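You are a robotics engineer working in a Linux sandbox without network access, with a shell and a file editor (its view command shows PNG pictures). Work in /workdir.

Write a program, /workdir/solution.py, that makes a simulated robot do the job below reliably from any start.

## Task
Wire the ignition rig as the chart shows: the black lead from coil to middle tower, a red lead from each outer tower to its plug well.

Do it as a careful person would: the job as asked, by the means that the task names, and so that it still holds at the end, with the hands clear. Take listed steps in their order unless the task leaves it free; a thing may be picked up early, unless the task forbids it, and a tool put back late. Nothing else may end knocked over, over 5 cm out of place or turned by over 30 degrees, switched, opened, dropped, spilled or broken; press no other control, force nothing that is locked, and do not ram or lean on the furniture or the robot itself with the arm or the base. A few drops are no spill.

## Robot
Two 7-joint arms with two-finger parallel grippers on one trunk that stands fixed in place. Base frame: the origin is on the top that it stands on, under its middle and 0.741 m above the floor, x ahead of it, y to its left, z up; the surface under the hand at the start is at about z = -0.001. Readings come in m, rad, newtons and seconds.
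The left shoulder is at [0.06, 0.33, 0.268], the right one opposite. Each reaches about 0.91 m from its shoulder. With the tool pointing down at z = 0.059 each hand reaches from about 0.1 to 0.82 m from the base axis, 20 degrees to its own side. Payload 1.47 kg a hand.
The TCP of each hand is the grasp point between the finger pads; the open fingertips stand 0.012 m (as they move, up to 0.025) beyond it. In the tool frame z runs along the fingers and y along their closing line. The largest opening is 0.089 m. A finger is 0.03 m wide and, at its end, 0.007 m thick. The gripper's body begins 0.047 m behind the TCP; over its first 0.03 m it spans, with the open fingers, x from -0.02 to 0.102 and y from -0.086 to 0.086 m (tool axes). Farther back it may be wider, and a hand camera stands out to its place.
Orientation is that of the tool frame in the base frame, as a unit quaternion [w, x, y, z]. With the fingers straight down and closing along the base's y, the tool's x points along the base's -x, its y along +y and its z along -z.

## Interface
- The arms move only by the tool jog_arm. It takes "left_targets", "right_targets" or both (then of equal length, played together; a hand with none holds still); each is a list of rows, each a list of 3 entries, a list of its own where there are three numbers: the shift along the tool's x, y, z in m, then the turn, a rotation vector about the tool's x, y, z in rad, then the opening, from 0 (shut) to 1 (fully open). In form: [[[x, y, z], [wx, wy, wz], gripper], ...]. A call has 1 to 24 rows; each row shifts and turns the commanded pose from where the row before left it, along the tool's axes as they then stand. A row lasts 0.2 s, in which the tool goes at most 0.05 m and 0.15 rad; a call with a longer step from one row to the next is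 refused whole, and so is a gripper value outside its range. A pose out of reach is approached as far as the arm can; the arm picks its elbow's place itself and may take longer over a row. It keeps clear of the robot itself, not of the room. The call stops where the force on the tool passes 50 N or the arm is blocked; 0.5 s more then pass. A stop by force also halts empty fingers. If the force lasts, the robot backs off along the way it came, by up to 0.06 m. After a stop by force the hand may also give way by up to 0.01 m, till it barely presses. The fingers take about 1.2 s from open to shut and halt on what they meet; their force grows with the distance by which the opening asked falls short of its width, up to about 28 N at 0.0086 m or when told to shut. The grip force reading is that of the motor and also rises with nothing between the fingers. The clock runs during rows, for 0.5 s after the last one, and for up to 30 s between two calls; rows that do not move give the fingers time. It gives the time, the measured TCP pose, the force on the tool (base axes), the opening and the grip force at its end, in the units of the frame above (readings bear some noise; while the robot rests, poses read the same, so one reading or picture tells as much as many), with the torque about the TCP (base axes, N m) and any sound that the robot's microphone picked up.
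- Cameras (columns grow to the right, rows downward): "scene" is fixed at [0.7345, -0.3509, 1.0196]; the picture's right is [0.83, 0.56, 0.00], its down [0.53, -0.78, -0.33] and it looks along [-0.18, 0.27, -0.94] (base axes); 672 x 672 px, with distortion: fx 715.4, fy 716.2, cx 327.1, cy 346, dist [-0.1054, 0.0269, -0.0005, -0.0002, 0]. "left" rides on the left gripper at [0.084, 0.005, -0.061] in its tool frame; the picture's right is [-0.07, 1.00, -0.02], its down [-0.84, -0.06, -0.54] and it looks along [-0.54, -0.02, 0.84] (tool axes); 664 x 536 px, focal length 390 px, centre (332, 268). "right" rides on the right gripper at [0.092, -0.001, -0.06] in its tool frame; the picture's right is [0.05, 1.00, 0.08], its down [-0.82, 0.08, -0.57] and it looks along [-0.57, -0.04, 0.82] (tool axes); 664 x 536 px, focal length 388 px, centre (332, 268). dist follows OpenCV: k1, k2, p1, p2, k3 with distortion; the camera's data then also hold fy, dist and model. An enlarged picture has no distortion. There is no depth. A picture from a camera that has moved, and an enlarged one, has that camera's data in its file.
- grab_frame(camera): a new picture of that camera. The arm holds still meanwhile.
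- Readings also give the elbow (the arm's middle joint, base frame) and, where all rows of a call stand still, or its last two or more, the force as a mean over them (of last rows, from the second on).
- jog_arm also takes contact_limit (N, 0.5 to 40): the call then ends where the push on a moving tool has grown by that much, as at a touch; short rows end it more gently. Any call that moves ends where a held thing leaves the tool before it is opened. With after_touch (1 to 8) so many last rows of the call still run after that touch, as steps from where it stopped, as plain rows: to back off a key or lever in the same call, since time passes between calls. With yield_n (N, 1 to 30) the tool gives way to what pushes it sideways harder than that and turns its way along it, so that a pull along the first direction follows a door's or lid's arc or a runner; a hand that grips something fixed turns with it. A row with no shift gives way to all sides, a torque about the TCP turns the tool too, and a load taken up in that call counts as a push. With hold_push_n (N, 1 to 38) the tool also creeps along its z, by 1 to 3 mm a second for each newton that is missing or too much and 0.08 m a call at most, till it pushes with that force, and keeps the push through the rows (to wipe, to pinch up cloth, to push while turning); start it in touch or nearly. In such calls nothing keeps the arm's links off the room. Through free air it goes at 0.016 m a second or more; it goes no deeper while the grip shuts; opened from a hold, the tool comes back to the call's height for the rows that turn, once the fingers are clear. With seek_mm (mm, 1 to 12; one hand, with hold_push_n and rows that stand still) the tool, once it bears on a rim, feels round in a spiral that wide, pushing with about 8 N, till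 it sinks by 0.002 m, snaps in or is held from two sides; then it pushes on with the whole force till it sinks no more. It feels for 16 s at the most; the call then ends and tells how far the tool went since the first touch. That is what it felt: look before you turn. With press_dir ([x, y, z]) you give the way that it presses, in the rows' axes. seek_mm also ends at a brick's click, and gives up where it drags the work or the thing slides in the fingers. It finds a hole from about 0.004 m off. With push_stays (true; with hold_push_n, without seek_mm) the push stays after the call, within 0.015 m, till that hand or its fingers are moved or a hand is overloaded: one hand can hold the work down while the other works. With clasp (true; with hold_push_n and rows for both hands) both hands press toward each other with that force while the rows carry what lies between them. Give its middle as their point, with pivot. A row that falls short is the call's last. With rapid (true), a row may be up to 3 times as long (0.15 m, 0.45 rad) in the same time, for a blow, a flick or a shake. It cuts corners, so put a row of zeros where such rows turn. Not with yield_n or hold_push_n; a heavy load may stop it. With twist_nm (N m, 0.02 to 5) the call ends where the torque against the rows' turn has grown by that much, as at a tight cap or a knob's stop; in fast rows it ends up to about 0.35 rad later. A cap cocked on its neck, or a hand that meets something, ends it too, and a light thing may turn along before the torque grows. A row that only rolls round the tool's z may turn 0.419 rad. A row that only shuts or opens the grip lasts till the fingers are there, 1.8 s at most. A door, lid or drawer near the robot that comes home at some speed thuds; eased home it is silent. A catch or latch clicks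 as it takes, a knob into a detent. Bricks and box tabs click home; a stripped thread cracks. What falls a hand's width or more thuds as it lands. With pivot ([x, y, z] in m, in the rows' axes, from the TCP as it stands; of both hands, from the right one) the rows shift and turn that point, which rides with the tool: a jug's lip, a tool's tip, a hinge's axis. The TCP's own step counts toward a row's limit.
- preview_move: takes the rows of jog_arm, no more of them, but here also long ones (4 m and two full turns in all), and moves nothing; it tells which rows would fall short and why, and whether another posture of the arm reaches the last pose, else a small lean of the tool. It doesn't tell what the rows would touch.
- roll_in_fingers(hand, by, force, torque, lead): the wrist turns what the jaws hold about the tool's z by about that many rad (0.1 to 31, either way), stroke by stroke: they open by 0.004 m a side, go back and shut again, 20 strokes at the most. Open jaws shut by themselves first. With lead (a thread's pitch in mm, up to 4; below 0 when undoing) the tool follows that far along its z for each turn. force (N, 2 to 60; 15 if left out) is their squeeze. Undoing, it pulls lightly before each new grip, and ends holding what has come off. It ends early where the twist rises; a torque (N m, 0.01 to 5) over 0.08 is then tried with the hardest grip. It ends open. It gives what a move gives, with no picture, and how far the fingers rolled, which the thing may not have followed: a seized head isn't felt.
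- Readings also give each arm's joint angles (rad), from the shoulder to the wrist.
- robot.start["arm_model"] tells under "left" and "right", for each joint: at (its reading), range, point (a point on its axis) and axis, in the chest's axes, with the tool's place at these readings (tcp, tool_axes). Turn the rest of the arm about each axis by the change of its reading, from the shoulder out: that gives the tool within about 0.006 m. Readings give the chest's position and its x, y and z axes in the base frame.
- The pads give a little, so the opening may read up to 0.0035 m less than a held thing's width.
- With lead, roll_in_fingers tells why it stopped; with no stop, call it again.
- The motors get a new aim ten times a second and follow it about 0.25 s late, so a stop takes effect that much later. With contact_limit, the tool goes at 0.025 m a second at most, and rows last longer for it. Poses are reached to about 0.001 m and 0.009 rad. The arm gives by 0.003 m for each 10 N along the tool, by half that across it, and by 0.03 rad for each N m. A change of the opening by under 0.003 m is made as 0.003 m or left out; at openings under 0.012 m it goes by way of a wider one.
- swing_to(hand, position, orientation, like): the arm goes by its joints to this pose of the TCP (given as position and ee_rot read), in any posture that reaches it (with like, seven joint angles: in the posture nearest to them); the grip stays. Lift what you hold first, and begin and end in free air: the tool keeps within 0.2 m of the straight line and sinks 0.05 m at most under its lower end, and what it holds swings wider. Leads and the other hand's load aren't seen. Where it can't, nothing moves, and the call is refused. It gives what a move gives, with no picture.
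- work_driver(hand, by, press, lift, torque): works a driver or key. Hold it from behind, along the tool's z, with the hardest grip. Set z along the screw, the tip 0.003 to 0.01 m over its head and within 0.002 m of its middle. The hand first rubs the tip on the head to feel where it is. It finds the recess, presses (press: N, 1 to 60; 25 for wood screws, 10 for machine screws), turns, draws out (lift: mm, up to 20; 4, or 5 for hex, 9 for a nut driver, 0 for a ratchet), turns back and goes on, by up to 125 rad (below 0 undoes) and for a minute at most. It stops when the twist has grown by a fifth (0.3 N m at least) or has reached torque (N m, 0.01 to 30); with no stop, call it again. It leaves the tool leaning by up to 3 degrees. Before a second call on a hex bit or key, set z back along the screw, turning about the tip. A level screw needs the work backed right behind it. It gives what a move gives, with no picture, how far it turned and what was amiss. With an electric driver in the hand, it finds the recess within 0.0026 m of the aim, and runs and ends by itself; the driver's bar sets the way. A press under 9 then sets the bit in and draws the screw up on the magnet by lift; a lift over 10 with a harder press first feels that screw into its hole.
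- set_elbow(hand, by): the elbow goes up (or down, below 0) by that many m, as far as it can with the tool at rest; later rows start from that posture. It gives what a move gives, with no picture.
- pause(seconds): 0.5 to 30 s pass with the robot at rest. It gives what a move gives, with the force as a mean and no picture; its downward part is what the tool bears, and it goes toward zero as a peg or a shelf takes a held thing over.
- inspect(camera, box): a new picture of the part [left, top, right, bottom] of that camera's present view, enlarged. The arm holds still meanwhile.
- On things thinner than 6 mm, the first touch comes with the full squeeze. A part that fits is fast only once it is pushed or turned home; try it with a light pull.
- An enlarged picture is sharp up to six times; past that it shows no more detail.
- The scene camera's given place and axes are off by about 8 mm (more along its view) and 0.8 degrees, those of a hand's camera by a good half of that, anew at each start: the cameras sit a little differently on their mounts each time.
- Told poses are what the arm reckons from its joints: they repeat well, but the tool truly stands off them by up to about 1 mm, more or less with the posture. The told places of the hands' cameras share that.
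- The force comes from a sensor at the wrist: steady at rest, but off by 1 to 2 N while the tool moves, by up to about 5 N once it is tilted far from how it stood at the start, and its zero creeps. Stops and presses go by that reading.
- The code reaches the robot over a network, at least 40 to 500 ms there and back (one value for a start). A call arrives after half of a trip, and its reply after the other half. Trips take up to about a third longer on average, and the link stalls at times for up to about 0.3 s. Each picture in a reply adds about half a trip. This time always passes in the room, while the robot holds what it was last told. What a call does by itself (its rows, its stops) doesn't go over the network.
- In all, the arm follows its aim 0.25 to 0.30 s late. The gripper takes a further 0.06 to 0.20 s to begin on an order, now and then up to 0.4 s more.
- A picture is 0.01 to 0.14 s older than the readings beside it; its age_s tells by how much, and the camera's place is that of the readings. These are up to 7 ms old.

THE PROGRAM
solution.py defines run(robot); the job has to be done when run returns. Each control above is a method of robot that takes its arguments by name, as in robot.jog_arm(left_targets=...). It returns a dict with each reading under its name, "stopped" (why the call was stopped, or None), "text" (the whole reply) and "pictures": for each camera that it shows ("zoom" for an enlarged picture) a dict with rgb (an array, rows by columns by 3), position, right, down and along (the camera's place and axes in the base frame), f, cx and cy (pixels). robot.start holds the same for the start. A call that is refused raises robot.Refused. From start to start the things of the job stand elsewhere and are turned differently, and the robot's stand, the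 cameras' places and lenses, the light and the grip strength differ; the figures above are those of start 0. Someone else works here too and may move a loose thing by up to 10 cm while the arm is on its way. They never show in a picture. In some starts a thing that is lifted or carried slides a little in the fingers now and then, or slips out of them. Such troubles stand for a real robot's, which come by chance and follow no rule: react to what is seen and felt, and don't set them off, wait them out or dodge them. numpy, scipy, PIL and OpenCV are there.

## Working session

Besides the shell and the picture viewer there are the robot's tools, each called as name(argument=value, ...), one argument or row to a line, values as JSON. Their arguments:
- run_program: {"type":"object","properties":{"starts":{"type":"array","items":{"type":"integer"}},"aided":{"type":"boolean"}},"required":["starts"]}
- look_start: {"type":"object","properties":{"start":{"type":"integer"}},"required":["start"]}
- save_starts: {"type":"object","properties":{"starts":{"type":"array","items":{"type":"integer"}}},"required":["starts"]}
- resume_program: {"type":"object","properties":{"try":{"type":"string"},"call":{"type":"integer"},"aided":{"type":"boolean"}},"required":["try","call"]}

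Start 0 reads:
t: 0.0
left_position: [0.3804, 0.0939, 0.3074]
left_ee_rot: [0.0, 0.0, 1.0, 0.0]
left_contact_force: [0.0, 0.0, 0.0]
left_moment: [0.0, 0.0, 0.0]
left_grip_width: 0.0888
left_grasp_force: 0.0
left_joint angles: [0.853, -0.281, -0.19, 2.098, -0.054, 1.321, -2.457]
left_elbow: [0.0471, 0.3611, 0.5642]
right_position: [0.331, -0.2096, 0.3563]
right_ee_rot: [0.0, 0.0, 1.0, 0.0]
right_contact_force: [0.0, 0.0, 0.0]
right_moment: [0.0, 0.0, 0.0]
right_grip_width: 0.0888
right_grasp_force: 0.1
right_joint angles: [1.049, -0.689, -0.414, 2.206, -0.258, 1.581, -2.423]
right_elbow: [0.0039, -0.4699, 0.5251]
chest position: [-0.0001, -0.0, 0.2678]
chest axes: [[1.0, 0.0, 0.0], [0.0, 1.0, 0.0], [0.0, 0.0, 1.0]]
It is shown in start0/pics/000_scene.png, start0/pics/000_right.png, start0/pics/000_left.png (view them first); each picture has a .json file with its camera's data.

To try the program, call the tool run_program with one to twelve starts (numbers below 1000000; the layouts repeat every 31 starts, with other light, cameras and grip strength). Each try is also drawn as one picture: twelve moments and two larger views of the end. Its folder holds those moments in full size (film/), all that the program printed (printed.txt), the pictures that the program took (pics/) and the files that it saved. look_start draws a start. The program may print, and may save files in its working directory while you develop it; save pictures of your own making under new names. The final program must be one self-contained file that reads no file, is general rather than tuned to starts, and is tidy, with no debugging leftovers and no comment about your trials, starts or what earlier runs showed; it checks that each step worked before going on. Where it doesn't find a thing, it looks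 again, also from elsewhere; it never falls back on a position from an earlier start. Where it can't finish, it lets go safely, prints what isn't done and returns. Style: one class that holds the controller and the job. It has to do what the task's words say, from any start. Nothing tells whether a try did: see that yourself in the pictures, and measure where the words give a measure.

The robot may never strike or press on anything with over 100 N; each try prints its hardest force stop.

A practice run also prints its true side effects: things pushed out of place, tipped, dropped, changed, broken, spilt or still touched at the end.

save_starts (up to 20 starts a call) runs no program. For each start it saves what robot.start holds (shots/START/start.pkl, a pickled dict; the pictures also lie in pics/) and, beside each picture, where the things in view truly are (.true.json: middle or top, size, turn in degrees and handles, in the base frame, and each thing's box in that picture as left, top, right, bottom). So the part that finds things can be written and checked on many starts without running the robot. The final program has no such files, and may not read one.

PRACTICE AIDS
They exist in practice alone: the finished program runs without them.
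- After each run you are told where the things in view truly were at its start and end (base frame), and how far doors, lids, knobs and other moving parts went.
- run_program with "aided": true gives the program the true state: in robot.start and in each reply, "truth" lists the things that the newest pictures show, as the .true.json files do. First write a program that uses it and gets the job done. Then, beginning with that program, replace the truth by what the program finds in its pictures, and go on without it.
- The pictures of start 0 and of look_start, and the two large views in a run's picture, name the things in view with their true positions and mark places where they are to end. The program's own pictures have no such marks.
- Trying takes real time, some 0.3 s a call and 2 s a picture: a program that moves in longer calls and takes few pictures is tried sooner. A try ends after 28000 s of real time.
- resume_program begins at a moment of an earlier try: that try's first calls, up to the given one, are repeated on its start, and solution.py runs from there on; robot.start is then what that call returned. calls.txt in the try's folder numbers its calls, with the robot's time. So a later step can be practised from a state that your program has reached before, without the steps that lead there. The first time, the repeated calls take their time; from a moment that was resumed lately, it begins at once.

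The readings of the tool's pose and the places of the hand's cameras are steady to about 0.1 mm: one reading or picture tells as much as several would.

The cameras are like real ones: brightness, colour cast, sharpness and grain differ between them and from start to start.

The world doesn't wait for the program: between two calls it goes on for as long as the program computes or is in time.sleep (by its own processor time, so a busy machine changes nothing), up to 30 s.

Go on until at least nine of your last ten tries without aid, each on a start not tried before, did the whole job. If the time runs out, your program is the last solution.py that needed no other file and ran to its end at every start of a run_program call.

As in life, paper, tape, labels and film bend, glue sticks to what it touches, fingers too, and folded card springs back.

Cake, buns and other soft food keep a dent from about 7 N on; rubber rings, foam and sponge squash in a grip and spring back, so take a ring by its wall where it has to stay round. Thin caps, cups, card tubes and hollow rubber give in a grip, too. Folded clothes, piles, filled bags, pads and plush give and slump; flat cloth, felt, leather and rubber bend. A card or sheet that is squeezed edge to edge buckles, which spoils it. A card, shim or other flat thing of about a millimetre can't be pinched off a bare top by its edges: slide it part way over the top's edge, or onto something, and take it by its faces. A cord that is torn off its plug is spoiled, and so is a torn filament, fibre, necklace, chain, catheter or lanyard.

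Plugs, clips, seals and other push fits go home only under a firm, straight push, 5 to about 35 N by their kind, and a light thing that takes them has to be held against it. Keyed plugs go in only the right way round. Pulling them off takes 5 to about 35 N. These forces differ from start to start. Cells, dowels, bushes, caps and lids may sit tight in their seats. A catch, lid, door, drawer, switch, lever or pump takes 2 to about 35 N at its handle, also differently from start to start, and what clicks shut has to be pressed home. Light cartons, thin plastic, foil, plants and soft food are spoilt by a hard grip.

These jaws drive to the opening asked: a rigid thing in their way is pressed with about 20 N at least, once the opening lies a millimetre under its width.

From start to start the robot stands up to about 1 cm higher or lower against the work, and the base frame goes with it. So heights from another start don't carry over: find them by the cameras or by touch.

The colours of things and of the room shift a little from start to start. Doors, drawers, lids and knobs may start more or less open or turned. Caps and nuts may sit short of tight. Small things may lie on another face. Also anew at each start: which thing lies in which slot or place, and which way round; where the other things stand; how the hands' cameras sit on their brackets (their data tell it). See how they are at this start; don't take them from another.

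```bash
cd /workdir; ls -laR . | head -50; cat start0/pics/*.json; nproc; free -g; python3 -V
```

```text
.:
total 16
drwxr-xr-x  4 agent agent 4096 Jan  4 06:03 .
drwxr-xr-x 22 root  root  4096 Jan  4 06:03 ..
drwxr-xr-x  2 agent agent 4096 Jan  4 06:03 pics
drwxr-xr-x  3 agent agent 4096 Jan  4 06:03 start0

./pics:
total 8
drwxr-xr-x 2 agent agent 4096 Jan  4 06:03 .
drwxr-xr-x 4 agent agent 4096 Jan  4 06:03 ..

./start0:
total 12
drwxr-xr-x 3 agent agent 4096 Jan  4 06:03 .
drwxr-xr-x 4 agent agent 4096 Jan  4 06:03 ..
drwxr-xr-x 2 agent agent 4096 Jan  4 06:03 pics

./start0/pics:
total 1604
drwxr-xr-x 2 agent agent   4096 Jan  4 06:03 .
drwxr-xr-x 3 agent agent   4096 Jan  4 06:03 ..
-rw-r--r-- 1 agent agent    198 Jan  1  1970 000_left.json
-rw-r--r-- 1 agent agent 497698 Jan  1  1970 000_left.png
-rw-r--r-- 1 agent agent    197 Jan  1  1970 000_right.json
-rw-r--r-- 1 agent agent 467621 Jan  1  1970 000_right.png
-rw-r--r-- 1 agent agent    274 Jan  1  1970 000_scene.json
-rw-r--r-- 1 agent agent 649817 Jan  1  1970 000_scene.png
{"position": [0.2975, 0.0975, 0.3681], "right": [0.0671, 0.9976, 0.0173], "down": [0.8377, -0.0657, 0.5421], "along": [0.542, -0.0219, -0.8401], "f": 390.0, "cx": 332.0, "cy": 268.0, "age_s": 0.029}{"position": [0.2397, -0.21, 0.416], "right": [-0.0466, 0.9957, -0.0796], "down": [0.8215, 0.0836, 0.5641], "along": [0.5683, -0.039, -0.8219], "f": 387.9, "cx": 332.0, "cy": 268.0, "age_s": 0.043}{"position": [0.7345, -0.3509, 1.0196], "right": [0.8271, 0.562, 0.0], "down": [0.5309, -0.7813, -0.328], "along": [-0.1844, 0.2713, -0.9447], "f": 715.4, "cx": 327.1, "cy": 346.0, "fy": 716.2, "dist": [-0.1054, 0.0269, -0.0005, -0.0002, 0], "model": "radial", "age_s": 0.1}2
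               total        used        free      shared  buff/cache   available
Mem:               3           0           3           0           0           3
Swap:              0           0           0
Python 3.13.15
```

View /workdir/start0/pics/000_scene.png

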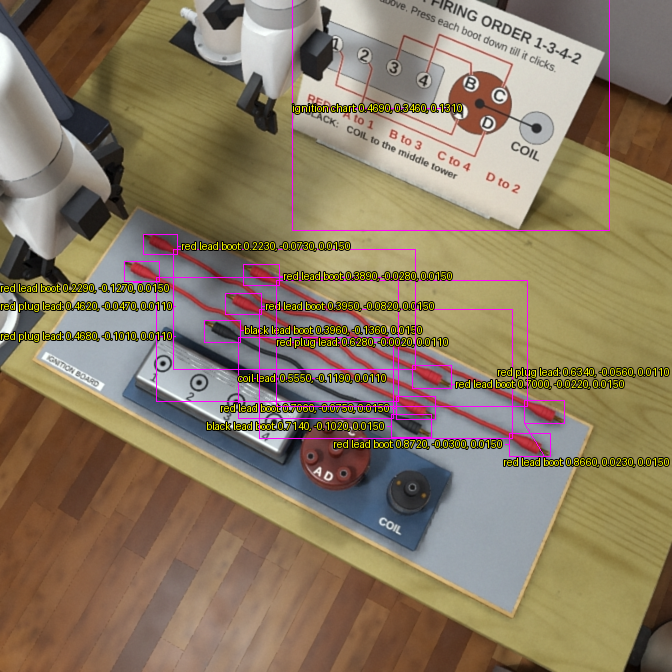

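View /workdir/start0/pics/000_left.png

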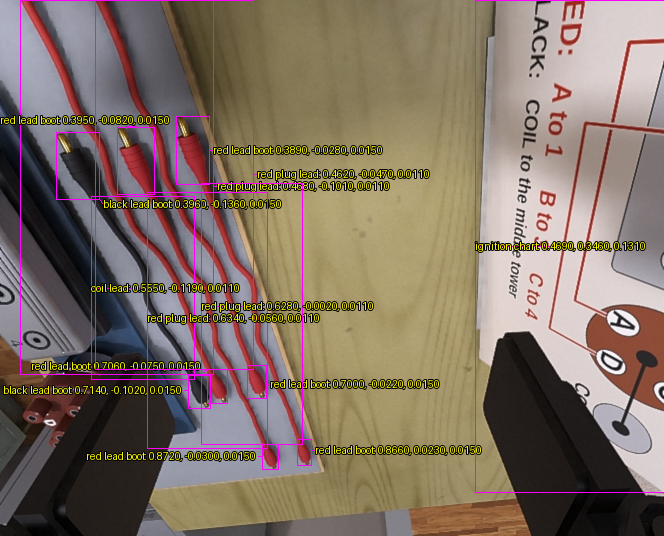

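View /workdir/start0/pics/000_right.png

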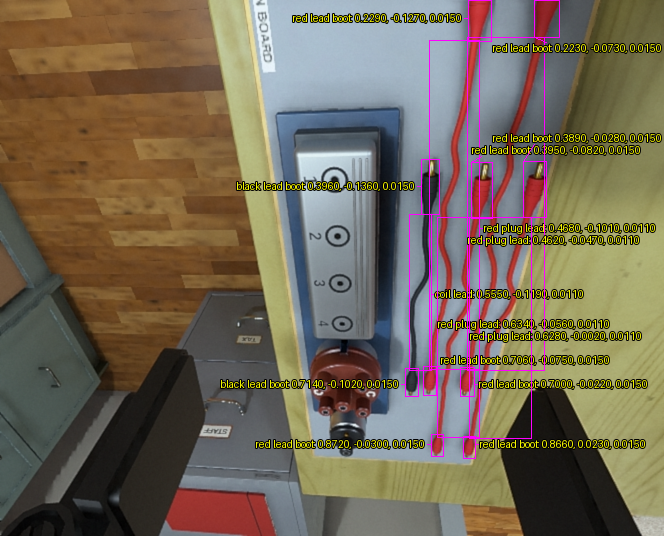

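save_starts(
  starts=[0,1,2,3,4,5,6,7,8,9,10,11,12,13,14,15],
)

```text
shots/0: start.pkl, pics/000_scene.true.json, pics/000_right.true.json, pics/000_left.true.json
shots/1: start.pkl, pics/000_scene.true.json, pics/000_right.true.json, pics/000_left.true.json
shots/2: start.pkl, pics/000_scene.true.json, pics/000_right.true.json, pics/000_left.true.json
shots/3: start.pkl, pics/000_scene.true.json, pics/000_right.true.json, pics/000_left.true.json
start 4: the simulator could not run this start; take another
shots/5: start.pkl, pics/000_scene.true.json, pics/000_right.true.json, pics/000_left.true.json
shots/6: start.pkl, pics/000_scene.true.json, pics/000_right.true.json, pics/000_left.true.json
shots/7: start.pkl, pics/000_scene.true.json, pics/000_right.true.json, pics/000_left.true.json
shots/8: start.pkl, pics/000_scene.true.json, pics/000_right.true.json, pics/000_left.true.json
shots/9: start.pkl, pics/000_scene.true.json, pics/000_right.true.json, pics/000_left.true.json
shots/10: start.pkl, pics/000_scene.true.json, pics/000_right.true.json, pics/000_left.true.json
shots/11: start.pkl, pics/000_scene.true.json, pics/000_right.true.json, pics/000_left.true.json
shots/12: start.pkl, pics/000_scene.true.json, pics/000_right.true.json, pics/000_left.true.json
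shots/13: start.pkl, pics/000_scene.true.json, pics/000_right.true.json, pics/000_left.true.json
shots/14: start.pkl, pics/000_scene.true.json, pics/000_right.true.json, pics/000_left.true.json
shots/15: start.pkl, pics/000_scene.true.json, pics/000_right.true.json, pics/000_left.true.json
```

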